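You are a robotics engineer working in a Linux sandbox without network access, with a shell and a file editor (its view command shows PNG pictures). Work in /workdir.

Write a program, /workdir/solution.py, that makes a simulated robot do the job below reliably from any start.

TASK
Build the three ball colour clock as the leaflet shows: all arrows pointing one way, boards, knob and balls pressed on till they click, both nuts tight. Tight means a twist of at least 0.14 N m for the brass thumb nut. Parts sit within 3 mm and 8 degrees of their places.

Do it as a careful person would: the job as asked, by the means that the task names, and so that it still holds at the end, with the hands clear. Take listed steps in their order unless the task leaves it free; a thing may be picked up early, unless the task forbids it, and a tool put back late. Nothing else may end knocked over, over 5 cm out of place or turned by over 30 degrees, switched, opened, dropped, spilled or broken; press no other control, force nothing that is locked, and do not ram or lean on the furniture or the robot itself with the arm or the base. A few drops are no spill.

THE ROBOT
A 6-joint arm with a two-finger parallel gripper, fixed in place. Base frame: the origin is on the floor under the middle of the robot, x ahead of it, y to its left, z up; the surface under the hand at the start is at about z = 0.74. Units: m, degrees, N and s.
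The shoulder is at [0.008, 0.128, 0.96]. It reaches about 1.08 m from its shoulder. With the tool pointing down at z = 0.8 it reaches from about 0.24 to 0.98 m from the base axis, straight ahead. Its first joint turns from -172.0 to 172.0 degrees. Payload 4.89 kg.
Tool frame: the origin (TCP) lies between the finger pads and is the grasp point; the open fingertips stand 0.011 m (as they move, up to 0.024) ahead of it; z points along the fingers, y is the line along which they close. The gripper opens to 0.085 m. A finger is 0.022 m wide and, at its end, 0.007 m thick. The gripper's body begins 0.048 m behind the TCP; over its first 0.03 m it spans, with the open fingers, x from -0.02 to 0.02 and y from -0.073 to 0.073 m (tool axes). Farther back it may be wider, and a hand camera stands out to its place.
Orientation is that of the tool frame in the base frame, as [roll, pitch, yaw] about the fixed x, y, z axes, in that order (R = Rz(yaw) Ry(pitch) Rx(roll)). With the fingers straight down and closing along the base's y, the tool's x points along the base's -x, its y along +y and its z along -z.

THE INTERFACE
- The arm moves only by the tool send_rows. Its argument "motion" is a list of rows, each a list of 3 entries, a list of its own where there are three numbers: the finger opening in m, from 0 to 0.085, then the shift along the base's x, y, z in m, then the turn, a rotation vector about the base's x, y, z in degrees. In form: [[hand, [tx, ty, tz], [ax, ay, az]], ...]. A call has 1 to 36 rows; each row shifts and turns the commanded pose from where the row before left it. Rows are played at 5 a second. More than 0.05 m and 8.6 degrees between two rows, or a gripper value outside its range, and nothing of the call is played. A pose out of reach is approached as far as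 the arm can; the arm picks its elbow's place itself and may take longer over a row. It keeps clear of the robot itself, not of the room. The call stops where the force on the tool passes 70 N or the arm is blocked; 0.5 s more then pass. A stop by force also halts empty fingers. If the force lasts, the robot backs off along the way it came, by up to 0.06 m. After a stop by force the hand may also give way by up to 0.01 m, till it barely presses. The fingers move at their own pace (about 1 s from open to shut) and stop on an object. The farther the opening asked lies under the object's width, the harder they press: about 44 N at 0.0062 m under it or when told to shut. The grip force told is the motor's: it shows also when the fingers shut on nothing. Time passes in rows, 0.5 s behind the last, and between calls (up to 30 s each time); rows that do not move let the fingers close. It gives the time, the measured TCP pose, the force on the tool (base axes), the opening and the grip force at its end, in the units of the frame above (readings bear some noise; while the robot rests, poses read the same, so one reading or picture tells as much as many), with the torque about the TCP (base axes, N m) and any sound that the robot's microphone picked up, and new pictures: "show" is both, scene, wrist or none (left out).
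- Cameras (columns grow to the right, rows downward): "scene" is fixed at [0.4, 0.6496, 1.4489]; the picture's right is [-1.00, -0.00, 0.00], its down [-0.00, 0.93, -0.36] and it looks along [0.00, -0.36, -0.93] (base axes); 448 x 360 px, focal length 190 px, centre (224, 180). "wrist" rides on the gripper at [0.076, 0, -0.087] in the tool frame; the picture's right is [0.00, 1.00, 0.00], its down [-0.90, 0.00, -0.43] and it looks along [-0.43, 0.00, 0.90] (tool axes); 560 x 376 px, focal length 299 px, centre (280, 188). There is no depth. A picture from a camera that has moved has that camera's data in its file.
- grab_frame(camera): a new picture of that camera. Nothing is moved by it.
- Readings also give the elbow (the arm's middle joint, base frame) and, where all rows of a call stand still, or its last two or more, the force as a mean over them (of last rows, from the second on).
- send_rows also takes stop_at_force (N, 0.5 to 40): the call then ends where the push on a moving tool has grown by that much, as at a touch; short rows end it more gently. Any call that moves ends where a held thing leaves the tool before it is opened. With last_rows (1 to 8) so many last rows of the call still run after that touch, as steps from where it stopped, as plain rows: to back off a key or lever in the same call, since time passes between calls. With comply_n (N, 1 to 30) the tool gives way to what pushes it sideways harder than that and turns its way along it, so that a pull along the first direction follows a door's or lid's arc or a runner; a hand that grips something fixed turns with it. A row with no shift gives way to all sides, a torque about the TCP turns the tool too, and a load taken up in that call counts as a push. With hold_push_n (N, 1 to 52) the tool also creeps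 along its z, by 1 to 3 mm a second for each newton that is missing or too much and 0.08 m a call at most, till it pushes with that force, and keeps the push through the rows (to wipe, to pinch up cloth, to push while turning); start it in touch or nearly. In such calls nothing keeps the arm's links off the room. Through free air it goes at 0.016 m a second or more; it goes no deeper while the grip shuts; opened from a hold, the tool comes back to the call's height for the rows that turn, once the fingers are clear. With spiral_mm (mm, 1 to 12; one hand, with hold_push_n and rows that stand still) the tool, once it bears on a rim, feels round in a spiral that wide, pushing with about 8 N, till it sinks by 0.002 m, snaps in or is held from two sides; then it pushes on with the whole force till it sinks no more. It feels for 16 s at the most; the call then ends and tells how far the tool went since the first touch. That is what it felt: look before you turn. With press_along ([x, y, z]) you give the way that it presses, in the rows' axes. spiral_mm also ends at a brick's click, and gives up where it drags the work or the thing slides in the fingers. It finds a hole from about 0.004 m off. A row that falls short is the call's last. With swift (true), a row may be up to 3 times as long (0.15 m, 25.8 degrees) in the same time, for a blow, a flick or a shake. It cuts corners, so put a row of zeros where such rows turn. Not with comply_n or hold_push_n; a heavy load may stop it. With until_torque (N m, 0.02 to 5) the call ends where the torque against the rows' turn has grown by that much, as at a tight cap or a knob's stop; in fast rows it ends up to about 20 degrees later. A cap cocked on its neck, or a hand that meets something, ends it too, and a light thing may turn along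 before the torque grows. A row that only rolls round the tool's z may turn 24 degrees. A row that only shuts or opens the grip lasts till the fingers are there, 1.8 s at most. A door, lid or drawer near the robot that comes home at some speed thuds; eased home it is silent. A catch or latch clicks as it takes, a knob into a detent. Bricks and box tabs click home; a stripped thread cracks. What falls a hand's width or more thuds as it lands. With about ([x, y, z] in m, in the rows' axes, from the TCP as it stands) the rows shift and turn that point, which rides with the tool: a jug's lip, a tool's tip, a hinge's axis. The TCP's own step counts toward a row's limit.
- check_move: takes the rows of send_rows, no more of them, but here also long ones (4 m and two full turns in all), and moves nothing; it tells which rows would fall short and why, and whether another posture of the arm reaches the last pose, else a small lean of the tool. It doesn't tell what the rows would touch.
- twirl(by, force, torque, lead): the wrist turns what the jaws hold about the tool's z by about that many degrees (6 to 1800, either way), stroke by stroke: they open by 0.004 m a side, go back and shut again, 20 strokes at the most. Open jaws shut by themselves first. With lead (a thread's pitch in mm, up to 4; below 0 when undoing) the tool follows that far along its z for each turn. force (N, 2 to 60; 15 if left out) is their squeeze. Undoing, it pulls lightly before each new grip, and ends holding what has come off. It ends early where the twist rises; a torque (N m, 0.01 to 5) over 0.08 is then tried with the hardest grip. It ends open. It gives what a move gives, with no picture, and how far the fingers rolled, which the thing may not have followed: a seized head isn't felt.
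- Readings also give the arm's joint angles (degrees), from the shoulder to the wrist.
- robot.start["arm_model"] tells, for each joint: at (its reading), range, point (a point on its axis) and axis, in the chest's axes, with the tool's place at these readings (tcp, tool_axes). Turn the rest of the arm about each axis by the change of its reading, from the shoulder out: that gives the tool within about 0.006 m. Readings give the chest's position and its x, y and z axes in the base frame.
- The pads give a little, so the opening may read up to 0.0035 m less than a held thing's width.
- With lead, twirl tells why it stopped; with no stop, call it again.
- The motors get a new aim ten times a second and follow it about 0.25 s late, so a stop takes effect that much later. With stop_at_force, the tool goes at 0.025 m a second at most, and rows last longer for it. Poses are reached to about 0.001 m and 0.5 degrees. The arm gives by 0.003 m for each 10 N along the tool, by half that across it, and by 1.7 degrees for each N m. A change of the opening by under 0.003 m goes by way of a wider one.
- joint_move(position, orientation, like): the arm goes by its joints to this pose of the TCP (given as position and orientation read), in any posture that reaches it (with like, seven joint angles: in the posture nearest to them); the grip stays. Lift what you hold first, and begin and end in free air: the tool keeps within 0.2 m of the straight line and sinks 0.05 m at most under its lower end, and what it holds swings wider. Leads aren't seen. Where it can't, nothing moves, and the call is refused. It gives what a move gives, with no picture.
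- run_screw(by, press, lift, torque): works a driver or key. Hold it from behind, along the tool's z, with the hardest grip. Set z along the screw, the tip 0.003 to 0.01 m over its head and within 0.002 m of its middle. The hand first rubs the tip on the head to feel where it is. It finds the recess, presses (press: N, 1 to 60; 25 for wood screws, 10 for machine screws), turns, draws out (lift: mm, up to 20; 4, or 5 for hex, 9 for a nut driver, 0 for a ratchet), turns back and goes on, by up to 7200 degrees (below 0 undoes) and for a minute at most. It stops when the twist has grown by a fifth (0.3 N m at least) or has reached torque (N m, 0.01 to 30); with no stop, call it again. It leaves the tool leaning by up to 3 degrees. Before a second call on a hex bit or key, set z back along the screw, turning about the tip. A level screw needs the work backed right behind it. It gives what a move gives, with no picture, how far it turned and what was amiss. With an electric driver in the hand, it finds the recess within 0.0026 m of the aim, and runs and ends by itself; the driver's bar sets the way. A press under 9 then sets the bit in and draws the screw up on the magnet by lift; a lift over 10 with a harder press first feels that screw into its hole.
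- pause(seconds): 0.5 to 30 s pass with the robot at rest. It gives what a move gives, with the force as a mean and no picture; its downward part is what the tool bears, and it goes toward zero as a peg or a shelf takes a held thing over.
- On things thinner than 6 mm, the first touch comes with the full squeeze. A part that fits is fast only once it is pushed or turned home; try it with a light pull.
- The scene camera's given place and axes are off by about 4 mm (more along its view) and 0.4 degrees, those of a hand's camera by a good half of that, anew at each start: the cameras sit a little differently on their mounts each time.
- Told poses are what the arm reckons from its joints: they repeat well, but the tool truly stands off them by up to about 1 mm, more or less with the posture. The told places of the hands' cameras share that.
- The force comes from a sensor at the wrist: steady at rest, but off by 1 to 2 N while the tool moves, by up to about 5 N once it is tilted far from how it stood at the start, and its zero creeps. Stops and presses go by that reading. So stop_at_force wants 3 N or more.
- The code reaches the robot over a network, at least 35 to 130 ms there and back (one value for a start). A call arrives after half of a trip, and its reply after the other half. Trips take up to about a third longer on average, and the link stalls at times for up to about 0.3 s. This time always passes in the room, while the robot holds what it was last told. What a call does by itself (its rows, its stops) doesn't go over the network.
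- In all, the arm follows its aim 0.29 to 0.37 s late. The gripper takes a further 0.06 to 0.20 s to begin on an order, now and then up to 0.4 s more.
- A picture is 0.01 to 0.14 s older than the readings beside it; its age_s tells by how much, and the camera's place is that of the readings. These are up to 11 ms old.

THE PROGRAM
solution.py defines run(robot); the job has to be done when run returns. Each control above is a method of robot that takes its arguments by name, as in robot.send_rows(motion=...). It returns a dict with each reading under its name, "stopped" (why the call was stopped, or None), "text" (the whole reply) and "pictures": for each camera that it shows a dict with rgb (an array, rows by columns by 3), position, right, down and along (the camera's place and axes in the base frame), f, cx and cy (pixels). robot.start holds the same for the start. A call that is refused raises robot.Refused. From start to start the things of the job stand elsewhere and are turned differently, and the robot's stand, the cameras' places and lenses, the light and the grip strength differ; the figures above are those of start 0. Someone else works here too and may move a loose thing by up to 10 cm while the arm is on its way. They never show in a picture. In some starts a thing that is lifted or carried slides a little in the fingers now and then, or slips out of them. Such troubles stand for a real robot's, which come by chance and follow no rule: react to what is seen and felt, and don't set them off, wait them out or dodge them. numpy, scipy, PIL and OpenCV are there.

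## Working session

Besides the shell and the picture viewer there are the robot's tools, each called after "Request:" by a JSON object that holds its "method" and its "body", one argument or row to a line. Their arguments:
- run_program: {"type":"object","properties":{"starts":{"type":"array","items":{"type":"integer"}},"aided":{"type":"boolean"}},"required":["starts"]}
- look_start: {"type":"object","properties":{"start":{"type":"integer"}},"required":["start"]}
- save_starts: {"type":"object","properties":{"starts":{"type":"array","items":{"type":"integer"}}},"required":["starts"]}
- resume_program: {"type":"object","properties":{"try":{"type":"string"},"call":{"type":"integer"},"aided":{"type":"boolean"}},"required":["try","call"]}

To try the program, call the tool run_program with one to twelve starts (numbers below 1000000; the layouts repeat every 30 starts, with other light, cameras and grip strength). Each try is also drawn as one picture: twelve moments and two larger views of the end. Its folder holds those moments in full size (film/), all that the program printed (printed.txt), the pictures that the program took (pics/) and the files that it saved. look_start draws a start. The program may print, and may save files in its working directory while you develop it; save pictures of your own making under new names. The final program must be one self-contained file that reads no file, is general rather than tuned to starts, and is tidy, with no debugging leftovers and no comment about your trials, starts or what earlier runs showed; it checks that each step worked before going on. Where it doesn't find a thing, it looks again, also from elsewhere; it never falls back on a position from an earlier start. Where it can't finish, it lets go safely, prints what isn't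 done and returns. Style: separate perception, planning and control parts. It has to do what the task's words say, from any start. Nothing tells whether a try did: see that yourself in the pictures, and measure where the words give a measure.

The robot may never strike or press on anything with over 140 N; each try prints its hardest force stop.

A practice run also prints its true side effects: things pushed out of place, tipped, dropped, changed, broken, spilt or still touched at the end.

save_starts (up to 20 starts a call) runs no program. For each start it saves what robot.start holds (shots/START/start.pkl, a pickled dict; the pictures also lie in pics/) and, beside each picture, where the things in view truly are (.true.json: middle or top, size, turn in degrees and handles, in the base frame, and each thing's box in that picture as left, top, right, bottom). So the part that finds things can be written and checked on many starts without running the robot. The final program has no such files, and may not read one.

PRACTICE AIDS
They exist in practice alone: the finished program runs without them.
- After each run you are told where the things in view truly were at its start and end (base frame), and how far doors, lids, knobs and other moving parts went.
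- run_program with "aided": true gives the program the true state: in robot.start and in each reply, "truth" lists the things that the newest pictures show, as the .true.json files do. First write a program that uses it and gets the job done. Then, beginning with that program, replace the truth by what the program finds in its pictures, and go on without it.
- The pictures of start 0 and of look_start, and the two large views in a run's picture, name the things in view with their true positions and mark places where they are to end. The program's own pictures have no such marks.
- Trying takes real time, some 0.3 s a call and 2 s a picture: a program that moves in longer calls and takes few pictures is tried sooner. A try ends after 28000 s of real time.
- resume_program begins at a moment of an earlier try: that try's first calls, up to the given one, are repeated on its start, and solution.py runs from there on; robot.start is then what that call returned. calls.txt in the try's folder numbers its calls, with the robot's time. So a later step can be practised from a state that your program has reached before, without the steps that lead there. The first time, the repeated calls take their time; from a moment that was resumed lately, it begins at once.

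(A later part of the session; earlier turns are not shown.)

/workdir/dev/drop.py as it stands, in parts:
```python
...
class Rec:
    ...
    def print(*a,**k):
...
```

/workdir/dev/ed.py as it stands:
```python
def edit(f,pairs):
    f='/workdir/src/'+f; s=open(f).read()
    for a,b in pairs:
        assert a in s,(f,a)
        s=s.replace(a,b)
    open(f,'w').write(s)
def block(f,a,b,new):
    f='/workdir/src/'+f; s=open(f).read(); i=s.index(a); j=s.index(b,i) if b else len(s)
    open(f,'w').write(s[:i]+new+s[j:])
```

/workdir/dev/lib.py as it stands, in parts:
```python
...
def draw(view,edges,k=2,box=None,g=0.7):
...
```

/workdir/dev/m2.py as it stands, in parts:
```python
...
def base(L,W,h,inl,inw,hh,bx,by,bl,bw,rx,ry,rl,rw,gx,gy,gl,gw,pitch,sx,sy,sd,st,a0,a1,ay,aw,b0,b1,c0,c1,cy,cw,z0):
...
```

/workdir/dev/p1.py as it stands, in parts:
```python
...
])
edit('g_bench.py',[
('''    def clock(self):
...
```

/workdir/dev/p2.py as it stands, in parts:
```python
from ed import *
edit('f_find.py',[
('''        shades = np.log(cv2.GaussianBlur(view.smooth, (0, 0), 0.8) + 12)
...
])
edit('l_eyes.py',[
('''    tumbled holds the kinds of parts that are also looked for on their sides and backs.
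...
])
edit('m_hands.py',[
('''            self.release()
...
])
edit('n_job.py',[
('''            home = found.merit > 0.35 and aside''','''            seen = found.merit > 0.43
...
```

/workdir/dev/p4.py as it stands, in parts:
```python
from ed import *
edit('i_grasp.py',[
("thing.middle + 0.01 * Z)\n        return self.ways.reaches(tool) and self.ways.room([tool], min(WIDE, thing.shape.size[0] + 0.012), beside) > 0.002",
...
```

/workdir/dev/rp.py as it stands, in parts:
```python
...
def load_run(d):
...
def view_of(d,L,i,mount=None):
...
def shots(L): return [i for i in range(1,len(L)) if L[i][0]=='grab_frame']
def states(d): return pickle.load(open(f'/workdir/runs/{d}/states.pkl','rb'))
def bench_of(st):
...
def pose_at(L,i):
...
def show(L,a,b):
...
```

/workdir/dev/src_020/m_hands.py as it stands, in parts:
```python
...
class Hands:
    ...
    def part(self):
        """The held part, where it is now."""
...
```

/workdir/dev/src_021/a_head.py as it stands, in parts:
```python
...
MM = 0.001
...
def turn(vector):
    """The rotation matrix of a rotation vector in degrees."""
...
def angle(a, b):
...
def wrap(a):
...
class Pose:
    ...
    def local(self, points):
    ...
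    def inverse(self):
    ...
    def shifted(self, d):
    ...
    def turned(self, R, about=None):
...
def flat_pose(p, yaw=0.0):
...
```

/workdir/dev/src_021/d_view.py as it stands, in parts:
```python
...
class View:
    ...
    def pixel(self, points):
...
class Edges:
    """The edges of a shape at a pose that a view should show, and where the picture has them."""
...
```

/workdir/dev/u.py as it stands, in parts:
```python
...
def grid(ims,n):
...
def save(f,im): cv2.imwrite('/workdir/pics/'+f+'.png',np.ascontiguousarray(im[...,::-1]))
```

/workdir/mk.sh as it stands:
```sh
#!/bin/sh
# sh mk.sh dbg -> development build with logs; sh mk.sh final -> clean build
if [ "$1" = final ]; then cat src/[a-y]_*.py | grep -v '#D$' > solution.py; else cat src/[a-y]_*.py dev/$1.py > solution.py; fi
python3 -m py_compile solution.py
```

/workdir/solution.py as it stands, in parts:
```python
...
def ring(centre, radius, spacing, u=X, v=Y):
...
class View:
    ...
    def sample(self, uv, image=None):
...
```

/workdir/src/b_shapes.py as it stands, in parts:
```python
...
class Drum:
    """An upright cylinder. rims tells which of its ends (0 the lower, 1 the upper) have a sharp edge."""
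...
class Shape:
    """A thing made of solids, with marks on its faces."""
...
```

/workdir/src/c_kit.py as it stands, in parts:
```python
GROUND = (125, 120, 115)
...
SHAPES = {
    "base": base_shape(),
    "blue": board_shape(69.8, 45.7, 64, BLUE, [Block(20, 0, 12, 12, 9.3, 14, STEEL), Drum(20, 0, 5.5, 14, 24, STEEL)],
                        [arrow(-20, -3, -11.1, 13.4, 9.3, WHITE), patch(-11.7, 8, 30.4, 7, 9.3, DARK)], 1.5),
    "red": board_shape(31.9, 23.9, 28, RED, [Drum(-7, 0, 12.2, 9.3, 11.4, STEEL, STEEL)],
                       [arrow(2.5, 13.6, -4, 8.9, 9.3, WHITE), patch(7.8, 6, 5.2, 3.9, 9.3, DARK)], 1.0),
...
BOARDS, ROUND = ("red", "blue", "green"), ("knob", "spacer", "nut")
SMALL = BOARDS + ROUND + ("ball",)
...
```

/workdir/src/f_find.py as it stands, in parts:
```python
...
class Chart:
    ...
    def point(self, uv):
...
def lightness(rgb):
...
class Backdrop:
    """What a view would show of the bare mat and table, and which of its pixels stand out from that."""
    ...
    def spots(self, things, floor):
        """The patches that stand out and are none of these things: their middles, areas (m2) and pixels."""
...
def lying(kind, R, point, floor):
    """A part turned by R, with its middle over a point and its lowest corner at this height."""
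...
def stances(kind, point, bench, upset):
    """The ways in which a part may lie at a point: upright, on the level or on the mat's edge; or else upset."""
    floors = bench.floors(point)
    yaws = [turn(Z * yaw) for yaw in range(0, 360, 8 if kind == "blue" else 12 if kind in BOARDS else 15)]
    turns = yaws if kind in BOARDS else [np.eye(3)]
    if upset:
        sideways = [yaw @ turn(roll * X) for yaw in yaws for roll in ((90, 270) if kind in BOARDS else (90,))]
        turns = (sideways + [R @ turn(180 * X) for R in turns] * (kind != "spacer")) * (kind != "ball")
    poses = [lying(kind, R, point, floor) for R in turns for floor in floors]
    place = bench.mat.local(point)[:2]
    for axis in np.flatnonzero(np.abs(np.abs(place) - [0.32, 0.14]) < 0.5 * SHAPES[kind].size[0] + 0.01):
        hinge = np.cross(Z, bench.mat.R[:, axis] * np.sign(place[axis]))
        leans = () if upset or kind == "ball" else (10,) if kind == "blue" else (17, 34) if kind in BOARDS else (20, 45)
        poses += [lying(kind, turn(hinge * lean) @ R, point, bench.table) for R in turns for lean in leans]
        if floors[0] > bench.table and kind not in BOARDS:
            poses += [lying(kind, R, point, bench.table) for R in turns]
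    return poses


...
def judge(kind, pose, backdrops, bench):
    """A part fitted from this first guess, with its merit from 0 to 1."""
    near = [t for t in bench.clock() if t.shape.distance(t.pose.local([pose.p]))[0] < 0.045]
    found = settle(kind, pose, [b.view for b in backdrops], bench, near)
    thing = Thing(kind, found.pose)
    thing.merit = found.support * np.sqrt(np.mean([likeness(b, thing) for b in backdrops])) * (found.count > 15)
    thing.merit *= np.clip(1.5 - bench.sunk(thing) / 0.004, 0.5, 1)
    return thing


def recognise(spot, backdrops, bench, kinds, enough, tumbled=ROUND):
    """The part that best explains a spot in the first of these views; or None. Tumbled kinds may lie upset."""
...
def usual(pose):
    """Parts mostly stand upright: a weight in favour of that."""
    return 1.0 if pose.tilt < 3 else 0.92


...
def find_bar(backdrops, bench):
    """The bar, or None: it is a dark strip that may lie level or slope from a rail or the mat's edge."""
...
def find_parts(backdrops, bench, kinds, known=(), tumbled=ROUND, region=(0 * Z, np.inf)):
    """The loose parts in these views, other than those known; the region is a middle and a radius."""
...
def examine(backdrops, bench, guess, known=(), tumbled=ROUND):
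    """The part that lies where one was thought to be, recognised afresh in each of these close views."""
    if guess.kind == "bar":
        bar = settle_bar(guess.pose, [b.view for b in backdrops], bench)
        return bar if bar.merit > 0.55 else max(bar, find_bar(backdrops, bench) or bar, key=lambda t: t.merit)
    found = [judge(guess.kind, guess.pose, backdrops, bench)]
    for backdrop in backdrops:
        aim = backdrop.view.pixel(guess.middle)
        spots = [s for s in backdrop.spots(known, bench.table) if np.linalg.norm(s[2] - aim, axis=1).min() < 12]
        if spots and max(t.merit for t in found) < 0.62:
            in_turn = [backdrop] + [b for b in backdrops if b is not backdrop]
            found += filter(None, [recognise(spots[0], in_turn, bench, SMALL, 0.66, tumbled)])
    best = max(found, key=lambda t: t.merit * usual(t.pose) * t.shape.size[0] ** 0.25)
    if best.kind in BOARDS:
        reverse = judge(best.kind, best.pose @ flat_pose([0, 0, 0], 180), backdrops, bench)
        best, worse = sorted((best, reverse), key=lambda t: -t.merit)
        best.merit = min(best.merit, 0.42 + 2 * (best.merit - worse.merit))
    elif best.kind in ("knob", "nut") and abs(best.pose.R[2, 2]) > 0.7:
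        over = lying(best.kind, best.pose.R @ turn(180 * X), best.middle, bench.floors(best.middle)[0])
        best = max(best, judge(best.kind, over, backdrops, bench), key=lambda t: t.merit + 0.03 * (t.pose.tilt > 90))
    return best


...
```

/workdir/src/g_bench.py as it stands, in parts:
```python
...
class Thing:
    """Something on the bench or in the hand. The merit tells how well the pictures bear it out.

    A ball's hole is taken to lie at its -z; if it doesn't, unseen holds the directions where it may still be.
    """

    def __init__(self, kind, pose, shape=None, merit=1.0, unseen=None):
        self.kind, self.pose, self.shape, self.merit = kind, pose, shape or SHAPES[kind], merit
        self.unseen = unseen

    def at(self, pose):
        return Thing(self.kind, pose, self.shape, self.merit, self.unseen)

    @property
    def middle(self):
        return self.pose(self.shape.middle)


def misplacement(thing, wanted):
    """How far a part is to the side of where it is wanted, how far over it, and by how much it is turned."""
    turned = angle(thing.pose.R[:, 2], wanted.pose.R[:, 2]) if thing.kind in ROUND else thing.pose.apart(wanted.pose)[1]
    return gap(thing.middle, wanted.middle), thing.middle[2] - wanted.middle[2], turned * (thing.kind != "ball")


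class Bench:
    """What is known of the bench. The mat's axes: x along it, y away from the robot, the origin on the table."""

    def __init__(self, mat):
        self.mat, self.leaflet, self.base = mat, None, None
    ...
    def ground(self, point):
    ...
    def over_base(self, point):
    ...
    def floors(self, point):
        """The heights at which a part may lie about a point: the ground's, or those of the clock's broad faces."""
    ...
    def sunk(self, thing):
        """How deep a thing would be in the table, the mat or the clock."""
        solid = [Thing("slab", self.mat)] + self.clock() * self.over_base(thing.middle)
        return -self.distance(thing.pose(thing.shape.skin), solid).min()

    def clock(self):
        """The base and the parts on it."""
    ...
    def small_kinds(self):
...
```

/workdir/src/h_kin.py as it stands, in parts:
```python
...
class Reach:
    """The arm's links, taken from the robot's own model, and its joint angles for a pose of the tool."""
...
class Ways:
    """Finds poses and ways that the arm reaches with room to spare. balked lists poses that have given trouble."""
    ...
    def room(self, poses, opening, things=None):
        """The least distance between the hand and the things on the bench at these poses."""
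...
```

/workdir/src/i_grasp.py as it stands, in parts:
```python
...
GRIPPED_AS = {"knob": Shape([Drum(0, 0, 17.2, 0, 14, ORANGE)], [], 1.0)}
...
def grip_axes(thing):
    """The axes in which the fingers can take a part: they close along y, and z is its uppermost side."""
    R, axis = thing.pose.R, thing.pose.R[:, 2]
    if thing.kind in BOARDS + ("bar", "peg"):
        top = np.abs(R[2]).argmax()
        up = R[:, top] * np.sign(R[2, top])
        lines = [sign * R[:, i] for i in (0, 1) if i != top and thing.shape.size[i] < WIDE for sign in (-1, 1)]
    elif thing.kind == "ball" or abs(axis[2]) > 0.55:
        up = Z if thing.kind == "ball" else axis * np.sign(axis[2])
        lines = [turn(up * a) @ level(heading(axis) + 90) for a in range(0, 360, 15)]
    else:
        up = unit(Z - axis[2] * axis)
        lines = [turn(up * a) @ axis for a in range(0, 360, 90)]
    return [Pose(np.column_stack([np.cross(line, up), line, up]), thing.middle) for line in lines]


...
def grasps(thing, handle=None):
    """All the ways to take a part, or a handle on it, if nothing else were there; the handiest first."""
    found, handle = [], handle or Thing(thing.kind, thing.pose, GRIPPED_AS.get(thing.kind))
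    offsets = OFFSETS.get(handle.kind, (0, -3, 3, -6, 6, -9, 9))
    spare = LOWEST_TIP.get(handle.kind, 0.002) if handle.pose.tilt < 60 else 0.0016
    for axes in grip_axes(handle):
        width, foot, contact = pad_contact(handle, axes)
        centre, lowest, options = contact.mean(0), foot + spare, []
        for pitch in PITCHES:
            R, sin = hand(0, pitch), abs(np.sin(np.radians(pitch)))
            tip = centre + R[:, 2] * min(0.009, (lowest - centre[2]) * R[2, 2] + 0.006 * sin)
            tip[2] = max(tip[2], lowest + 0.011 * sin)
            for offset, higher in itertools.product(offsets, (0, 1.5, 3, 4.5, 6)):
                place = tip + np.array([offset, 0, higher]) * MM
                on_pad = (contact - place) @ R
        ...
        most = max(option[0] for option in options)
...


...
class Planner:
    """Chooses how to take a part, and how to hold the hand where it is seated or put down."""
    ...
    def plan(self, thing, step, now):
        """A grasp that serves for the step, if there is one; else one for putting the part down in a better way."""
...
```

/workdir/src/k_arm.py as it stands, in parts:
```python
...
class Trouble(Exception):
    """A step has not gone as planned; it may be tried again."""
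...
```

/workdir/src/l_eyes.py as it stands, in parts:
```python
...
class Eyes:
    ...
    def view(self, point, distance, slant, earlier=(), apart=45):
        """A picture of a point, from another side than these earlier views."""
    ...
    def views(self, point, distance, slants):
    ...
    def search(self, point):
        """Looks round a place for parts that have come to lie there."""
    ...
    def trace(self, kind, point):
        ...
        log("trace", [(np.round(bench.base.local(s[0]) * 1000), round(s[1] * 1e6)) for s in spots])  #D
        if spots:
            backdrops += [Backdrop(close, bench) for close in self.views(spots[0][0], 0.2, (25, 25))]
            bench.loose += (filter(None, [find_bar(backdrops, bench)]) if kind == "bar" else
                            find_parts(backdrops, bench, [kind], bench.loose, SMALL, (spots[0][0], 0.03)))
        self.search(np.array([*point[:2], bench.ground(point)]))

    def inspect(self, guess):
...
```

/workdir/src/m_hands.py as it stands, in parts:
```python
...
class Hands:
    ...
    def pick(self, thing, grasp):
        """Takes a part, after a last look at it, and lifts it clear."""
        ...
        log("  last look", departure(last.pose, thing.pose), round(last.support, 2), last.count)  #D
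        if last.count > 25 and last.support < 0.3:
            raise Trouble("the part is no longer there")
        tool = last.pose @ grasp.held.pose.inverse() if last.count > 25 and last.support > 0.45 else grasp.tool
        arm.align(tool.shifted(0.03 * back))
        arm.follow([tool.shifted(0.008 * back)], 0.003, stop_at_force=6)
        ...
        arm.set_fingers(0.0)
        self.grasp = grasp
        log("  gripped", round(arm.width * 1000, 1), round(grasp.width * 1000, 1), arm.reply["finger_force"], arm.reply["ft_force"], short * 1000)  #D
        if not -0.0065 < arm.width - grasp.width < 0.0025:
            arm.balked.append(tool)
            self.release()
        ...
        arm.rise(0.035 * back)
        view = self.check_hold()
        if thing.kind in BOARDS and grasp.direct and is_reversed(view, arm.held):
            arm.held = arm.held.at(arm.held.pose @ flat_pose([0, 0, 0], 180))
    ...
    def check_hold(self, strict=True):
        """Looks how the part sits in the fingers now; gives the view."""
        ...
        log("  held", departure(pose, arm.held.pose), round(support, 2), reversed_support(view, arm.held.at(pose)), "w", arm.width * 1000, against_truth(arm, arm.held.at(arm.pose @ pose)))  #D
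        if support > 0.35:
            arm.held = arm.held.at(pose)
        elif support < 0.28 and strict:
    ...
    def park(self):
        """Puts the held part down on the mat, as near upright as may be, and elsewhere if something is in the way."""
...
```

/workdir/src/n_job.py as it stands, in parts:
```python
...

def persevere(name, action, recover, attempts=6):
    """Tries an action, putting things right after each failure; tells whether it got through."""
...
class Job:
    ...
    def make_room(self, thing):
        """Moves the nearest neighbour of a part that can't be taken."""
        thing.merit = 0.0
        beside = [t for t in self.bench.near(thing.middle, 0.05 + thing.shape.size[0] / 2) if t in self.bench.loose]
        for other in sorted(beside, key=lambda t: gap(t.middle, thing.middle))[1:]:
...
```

```bash
cd /workdir/dev; export OMP_NUM_THREADS=1; rm -f ../pics/a.png; cat > s10.py <<'E'
from rp import *
ims=[]
d='023_start93'; L=load_run(d); st=states(d); b=bench_of(st[-1])
print([(t.kind,b.mat.local(t.middle).round(3),round(t.pose.tilt)) for t in b.loose if t.kind=='knob'], 'leaflet',b.mat.local(b.leaflet.p),b.leaflet.yaw-b.mat.yaw,'base',b.mat.local(b.base.p),b.base.yaw-b.mat.yaw)
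for i in shots(L)[-2:]: ims.append(gam(view_of(d,L,i,b.mount).rgb,0.8))
d='023_start101'; L=load_run(d); st=states(d); b=bench_of(st[-1])
for i in [i for i in shots(L) if i>772][:2]: ims.append(gam(view_of(d,L,i,b.mount).rgb,0.8))
show(L,118,131)
for i in [i for i in shots(L) if 115<i<130][-2:]: ims.append(gam(view_of(d,L,i,b.mount).rgb,0.8))
save('a',grid(ims,2))
E
python3 s10.py | cut -c1-250
```

```text
[('knob', array([-0.055,  0.192,  0.009]), 92)] leaflet [0.09  0.235 0.002] 12.275137755887208 base [-0.022  0.059  0.007] -88.99498049062922
118  6 [ 83.  72. -93.] [11. 11. -0.] p [0.504 0.712 0.826] [-180.    0.  -45.] F [-0.7, 0.4, 0.2] w 0.0851 j [ 49.  57.  51. 108.  90. -86.]  
119 grab
120  18 [ 14. -25.   5.] [ 31.  -4. -87.] p [0.518 0.687 0.831] [-180.   25. -135.] F [-0.9, 1.2, -0.2] w 0.0851 j [ 47.  47.  80. 153.  91.   2.]  
121 grab
122  2 [0. 0. 0.] [0. 0. 0.] p [0.518 0.687 0.831] [-180.   25. -135.] F [-1.2, 0.8, -0.3] w 0.0431 j [ 47.  47.  80. 153.  91.   2.]  
123  26 [  7.   6. -19.] [   1.   36. -123.] p [0.524 0.694 0.812] [-180.    0.   98.] F [-0.7, 0.1, -0.1] w 0.0431 j [ 47.  57.  53. 110.  90. 129.]  
124 grab
125 {'stop_at_force': 6} 6 [  0.   0. -10.] [-0. -0.  0.] p [0.524 0.694 0.802] [180.   1.  98.] F [-0.4, 0.4, -0.1] w 0.0431 j [ 47.  58.  53. 111.  91. 129.]  
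126 {'stop_at_force': 6} 3 [-0.  0. -0.] [0. 0. 0.] p [0.524 0.694 0.802] [180.   1.  98.] F [-0.5, 0.6, -0.1] w 0.0431 j [ 47.  58.  53. 111.  91. 129.]  
127 {'stop_at_force': 6} 10 [ -0.   0. -22.] [0. 0. 0.] p [0.524 0.694 0.78 ] [-180.    0.   98.] F [-0.4, 0.7, 0.2] w 0.0431 j [ 47.  59.  54. 113.  90. 129.]  
128 {'stop_at_force': 6} 8 [-0.  0. -8.] [-0. -0.  0.] p [0.524 0.694 0.772] [-180.    0.   99.] F [-0.8, 0.2, -0.3] w 0.0431 j [ 47.  60.  54. 114.  90. 128.]  
129  2 [0. 0. 0.] [0. 0. 0.] p [0.524 0.694 0.778] [-180.    0.   99.] F [-2.2, -1.0, 11.5] w 0.0 j [ 47.  60.  54. 113.  90. 128.]  
130  2 [0. 0. 0.] [0. 0. 0.] p [0.524 0.694 0.778] [-180.    0.   99.] F [-0.7, 0.5, -0.2] w 0.0381 j [ 47.  60.  54. 113.  90. 128.]  
131  6 [ 0.  0. 45.] [0. 0. 0.] p [0.524 0.694 0.817] [-180.    0.   99.] F [-0.3, 0.0, -0.5] w 0.0381 j [ 47.  57.  52. 109.  90. 128.]  
```

View /workdir/pics/a.png

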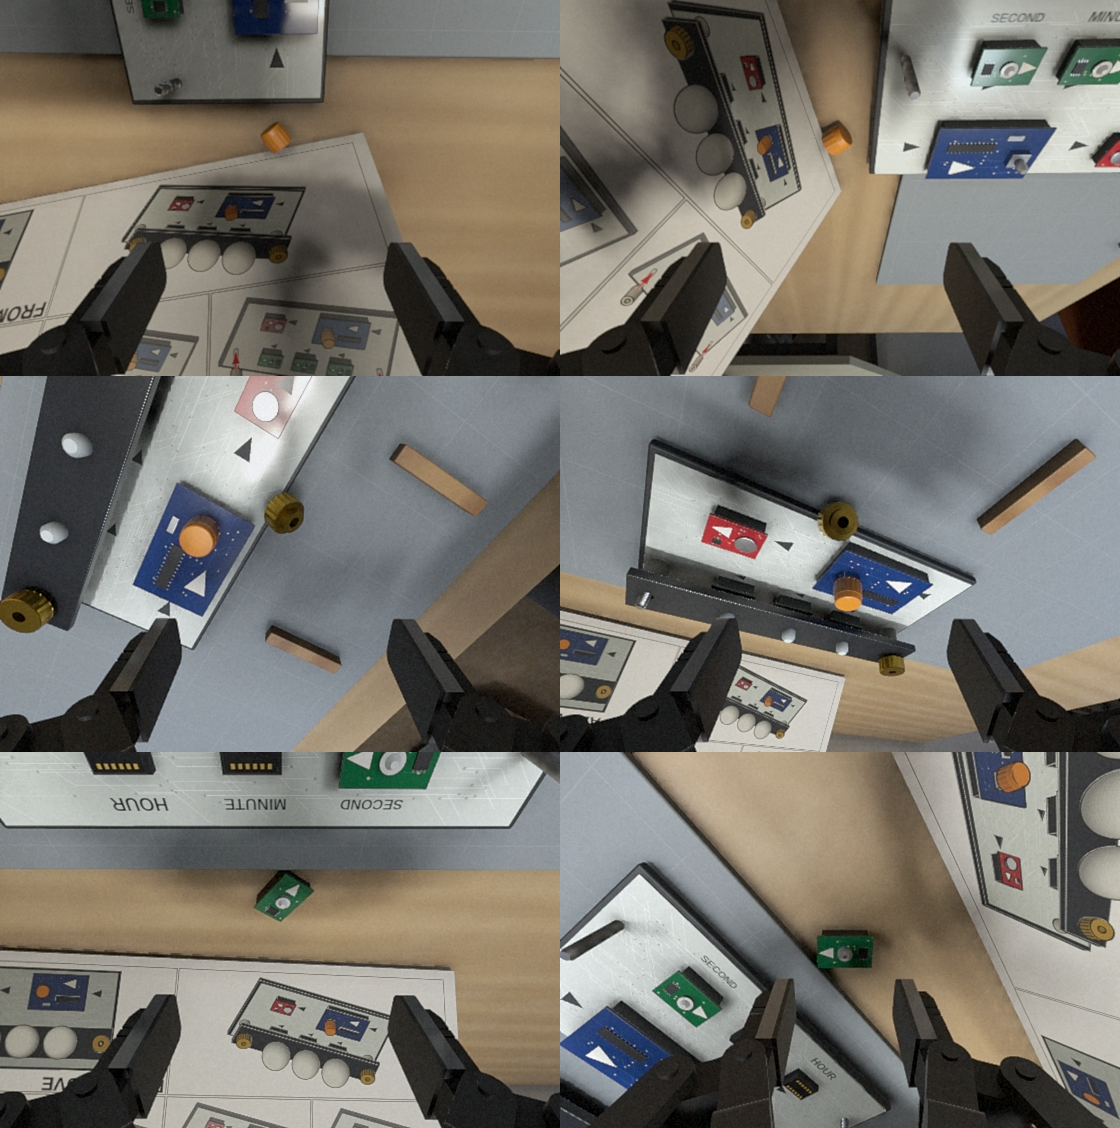

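```bash
cd /workdir/dev; export OMP_NUM_THREADS=1; cat > p5.py <<'E'
from ed import *
edit('g_bench.py',[
('''    @property
    def middle(self):
        return self.pose(self.shape.middle)
''','''    @property
    def middle(self):
        return self.pose(self.shape.middle)

    @property
    def vague(self):
        return self.shape is not SHAPES[self.kind]

    def lump(self):
        """The thing as an upright drum that would hold it, for taking it in whatever way there is room."""
        skin = self.pose(self.shape.skin)
        low, across = skin[:, 2].min(), 2 * np.linalg.norm((skin - self.middle)[:, :2], axis=1).max()
        drum = Drum(0, 0, across / MM, 0, np.ptp(skin[:, 2]) / MM, GROUND)
        return Thing(self.kind, flat_pose([*self.middle[:2], low]), Shape([drum], [], 1.0), self.merit)
'''),
('''        """How deep a thing would be in the table, the mat or the clock."""
        solid = [Thing("slab", self.mat)] + self.clock() * self.over_base(thing.middle)
        return''','''        """How deep a thing would be in the table, the mat or the clock."""
        solid = [Thing("slab", self.mat)] + self.clock() * self.over_base(thing.middle)
        if any(np.linalg.norm(part.middle - thing.middle) < 0.008 for part in solid[2:]):
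            return np.inf
        return'''),
])
edit('f_find.py',[
("    thing.merit *= np.clip(1.5 - bench.sunk(thing) / 0.004, 0.5, 1)\n","    thing.merit *= np.clip(1.4 - bench.sunk(thing) / 0.005, 0, 1)\n"),
('''        turns = (sideways + [R @ turn(180 * X) for R in turns] * (kind != "spacer")) * (kind != "ball")
''','''        leaning = [yaw @ turn(roll * X) for yaw in yaws[::2] for roll in (45, 135) if kind in ROUND]
        turns = (sideways + leaning + [R @ turn(180 * X) for R in turns]) * (kind != "ball")
'''),
('''    """Parts mostly stand upright: a weight in favour of that."""
    return 1.0 if pose.tilt < 3 else 0.92
''','''    """Parts mostly stand upright, or else lie flat: a weight in favour of that."""
    return 1.0 if pose.tilt < 3 else 0.92 if abs(wrap(4 * pose.tilt)) < 100 else 0.86
'''),
("[recognise(spots[0], in_turn, bench, SMALL, 0.66, tumbled)]","[recognise(spots[0], in_turn, bench, bench.small_kinds(), 0.66, tumbled)]"),
('''    elif best.kind in ("knob", "nut") and abs(best.pose.R[2, 2]) > 0.7:
        over = lying(best.kind, best.pose.R @ turn(180 * X), best.middle, bench.floors(best.middle)[0])
        best = max(best, judge(best.kind, over, backdrops, bench), key=lambda t: t.merit + 0.03 * (t.pose.tilt > 90))
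    return best
''','''    elif best.kind in ("knob", "nut"):
        over = best.pose.turned(turn(180 * best.pose.R[:, 0]), best.middle)
        starts = [over] + [over.shifted(0.004 * over.R[:, 2] * way) for way in (-1, 1) if best.kind == "nut"]
        ends = [best] + [judge(best.kind, pose, backdrops, bench) for pose in starts]
        best = max(ends, key=lambda t: t.merit + 0.03 * any(shows_foot(b.view, t) for b in backdrops))
    return best


def shows_foot(view, thing):
    return angle(view.eye - thing.pose.p, -thing.pose.R[:, 2]) < 75
'''),
])
edit('i_grasp.py',[
('''    if thing.kind in BOARDS + ("bar", "peg"):
''','''    if thing.kind in BOARDS + ("bar", "peg") and not thing.vague:
'''),
('''    found, handle = [], handle or Thing(thing.kind, thing.pose, GRIPPED_AS.get(thing.kind))
''','''    if handle is None:
        handle = thing if thing.vague else Thing(thing.kind, thing.pose, GRIPPED_AS.get(thing.kind))
    found = []
'''),
('''            if cost < budget and self.ways.room(astray, grasp.opening, others) > MM \\
                    and self.ways.room(way_in, grasp.opening, around) > MM:
''','''            closing = np.linspace(grasp.opening, grasp.width, 5)[:-1]
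            if cost < budget and all(self.ways.room(astray, opening, others) > MM for opening in closing) \\
                    and self.ways.room(way_in, grasp.opening, around) > MM:
'''),
])
edit('m_hands.py',[
('''        if last.count > 25 and last.support < 0.3:
            raise Trouble("the part is no longer there")
        tool = last.pose @ grasp.held.pose.inverse() if last.count > 25 and last.support > 0.45 else grasp.tool
''','''        in_sight = last.count > 25 and not thing.vague
        if in_sight and last.support < 0.3:
            raise Trouble("the part is no longer there")
        tool = last.pose @ grasp.held.pose.inverse() if in_sight and last.support > 0.45 else grasp.tool
'''),
('''        self.grasp = grasp
''','''        self.grasp = grasp
        if thing.vague:
            grasp.width = max(arm.width, 0.014)
'''),
("        view = self.check_hold()\n        if thing.kind in BOARDS","        view = self.check_hold(grasp.direct)\n        if thing.kind in BOARDS"),
("        if support > 0.35:\n","        if support > 0.35 and not arm.held.vague:\n"),
])
edit('l_eyes.py',[
('''        if spots:
            backdrops += [Backdrop(close, bench) for close in self.views(spots[0][0], 0.2, (25, 25))]
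            bench.loose += (filter(None, [find_bar(backdrops, bench)]) if kind == "bar" else
                            find_parts(backdrops, bench, [kind], bench.loose, SMALL, (spots[0][0], 0.03)))
        self.search(np.array([*point[:2], bench.ground(point)]))
''','''        for middle, _, _ in spots[:3]:
            backdrops[1:] = [Backdrop(close, bench) for close in self.views(middle, 0.2, (25, 25))]
            found = (list(filter(None, [find_bar(backdrops, bench)])) if kind == "bar" else
                     find_parts(backdrops, bench, [kind], bench.loose, SMALL, (middle, 0.03)))
            bench.loose += found
            if found:
                break
        self.search(np.array([*point[:2], bench.ground(point)]))
'''),
])
edit('n_job.py',[
("def persevere(name, action, recover, attempts=6):","def persevere(name, action, recover, attempts=8):"),
('''        """Moves the nearest neighbour of a part that can't be taken."""
        thing.merit = 0.0
''','''        """Moves a part that can't be taken squarely to a free place, or else moves its nearest neighbour."""
        thing.merit = 0.0
        if thing.kind not in ("bar", "blue", "ball"):
            lump, loose = thing.lump(), self.bench.loose
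            loose[loose.index(thing)] = lump
            grasp = self.planner.plan(lump, None, self.arm.pose)
            if grasp:
                self.hands.pick(lump, grasp)
                self.hands.park()
                return
            loose[loose.index(lump)] = thing
'''),
])
E
python3 p5.py; python3 chk.py; cat > s11.py <<'E'
from rp import *
d='023_start93'; L=load_run(d); st=states(d); b=bench_of(st[-1]); P=Planner(Ways(b,Reach(L[0])))
t=[t for t in b.loose if t.kind=='knob'][0]; l=t.lump(); b.loose[b.loose.index(t)]=l; print(l.shape.size)
t0=time.time(); g=P.plan(l,None,pose_at(L,340)); print(g and (g.pitch,g.offset,g.cost,g.opening,g.width),time.time()-t0)
d='023_start101'; L=load_run(d); st=states(d)
for s in st:
    if s['call'] in (772,810,818):
        b=bench_of(s); t=[t for t in b.loose if t.kind=='nut']
        V=[view_of(d,L,i,b.mount) for i in [i for i in shots(L) if i>s['call']][:3]]
        if t:
            for k in (2,3):
                t0=time.time(); f=examine([Backdrop(v,b) for v in V[:k]],b,t[0],[x for x in b.loose if x is not t[0]],SMALL); print(s['call'],k,f.kind,round(f.merit,2),round(f.pose.tilt),round(time.time()-t0,1))
d='023_start93'; L=load_run(d); s=[s for s in states(d) if s['call']==230][0]; b=bench_of(s); t=[t for t in b.loose if t.kind=='knob'][0]
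V=[view_of(d,L,i,b.mount) for i in [i for i in shots(L) if i>230][:2]]; f=examine([Backdrop(v,b) for v in V],b,t,[x for x in b.loose if x is not t],SMALL); print(f.merit,f.pose.R[:,2],[shows_foot(v,f) for v in V])
r=judge('knob',f.pose.turned(turn(180*f.pose.R[:,0]),f.middle),[Backdrop(v,b) for v in V],b); print(r.merit,r.pose.R[:,2],[shows_foot(v,r) for v in V])
save('a',grid([draw(v,[Edges(v,x.shape,x.pose).search(1.5)],5,(v.pixel(f.middle),30)) for x in (f,r) for v in V],4))
E
rm -f ../pics/a.png; python3 s11.py
```

```text
undefined set()
unused ['RNG', '_']
unknown attrs set()
long [1107, 1728, 2287, 2295, 2301, 2304, 2306, 2322, 2331, 2332] lines 2341
[0.022 0.022 0.018]
(0, -0.003, np.float64(2.620155962040966), np.float64(0.029864753169339085), np.float64(0.021864753169339085)) 5.140375137329102
772 2 nut 0.66 137 1.0
772 3 nut 0.6 137 1.9
810 2 nut 0.73 140 1.1
810 3 nut 0.72 141 1.3
818 2 nut 0.7 139 0.9
818 3 nut 0.67 139 1.1
0.7792598605155945 [-0.925 -0.379  0.037] [False, True]
0.7898470163345337 [ 0.924  0.382 -0.   ] [False, False]
```

View /workdir/pics/a.png

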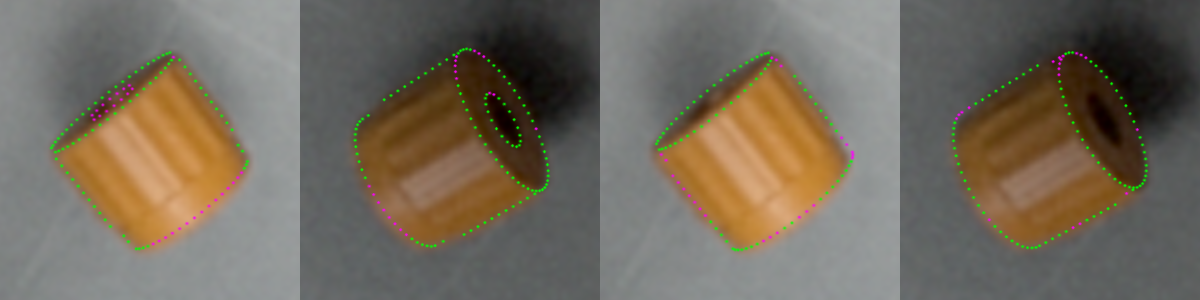

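```bash
cd /workdir/dev; export OMP_NUM_THREADS=1; cat > p6.py <<'E'
from ed import *
edit('f_find.py',[
("t.merit + 0.03 * any(shows_foot(b.view, t) for b in backdrops))","t.merit + 0.15 * any(shows_bore(b.view, t) for b in backdrops))"),
('''def shows_foot(view, thing):
    return angle(view.eye - thing.pose.p, -thing.pose.R[:, 2]) < 75
''','''def shows_bore(view, thing):
    """Whether a view shows the dark hole in a knob's foot where it should be."""
    if thing.kind != "knob" or angle(view.eye - thing.pose.p, -thing.pose.R[:, 2]) > 75:
        return False
    hole, rim = (lightness(view.sample(view.pixel(thing.pose(ring(0 * Z, r * MM, 1.0)[0])))) for r in (1.2, 5.7))
    return np.percentile(rim, 25) - np.median(hole) > 0.15
'''),
])
E
python3 p6.py; sed -i 's/shows_foot/shows_bore/g' s11.py; python3 s11.py | tail -2; timeout 400 python3 t3.py | cut -c1-200; cd ..; sh mk.sh dbg; cp solution.py dev/sol_024.py
```

```text
0.7792598605155945 [-0.925 -0.379  0.037] [False, np.True_]
0.7898470163345337 [ 0.924  0.382 -0.   ] [False, False]
0 t=19 ['bar/0 [0. 0. 0.] 0.49']
15 t=11 []
1 t=24 [('hole', 97, 97)]
2 t=10 [('hole', 180, 180), ('hole', 180, 180)]
3 t=8 []
4 t=15 []
7 t=12 []
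9 t=12 []
10 t=8 ['green/0 [  0. 180.   1.] 0.43']
14 t=20 ['ball/0 [2. 0. 0.] 0.50']
16 t=16 []
19 t=13 [('hole', 97, None)]
22 t=9 []
29 t=12 [('hole', 127, 130)]
blue 13 merit [0.69 0.75 0.77] err med [0.6 0.3 0. ]
ball 42 merit [0.5  0.61 0.68] err med [0.6 0.  0. ]
red 14 merit [0.68 0.75 0.79] err med [0.6 0.2 0. ]
green 40 merit [0.43 0.58 0.61] err med [0.7 0.3 0. ]
nut 28 merit [0.6  0.7  0.78] err med [0.5 0.  0. ]
knob 14 merit [0.73 0.79 0.86] err med [0.7 0.  0.1]
spacer 28 merit [0.52 0.67 0.71] err med [0.5 0.  0. ]
bar 14 merit [0.49 0.64 0.73] err med [0.4 0.1 0.5]
```

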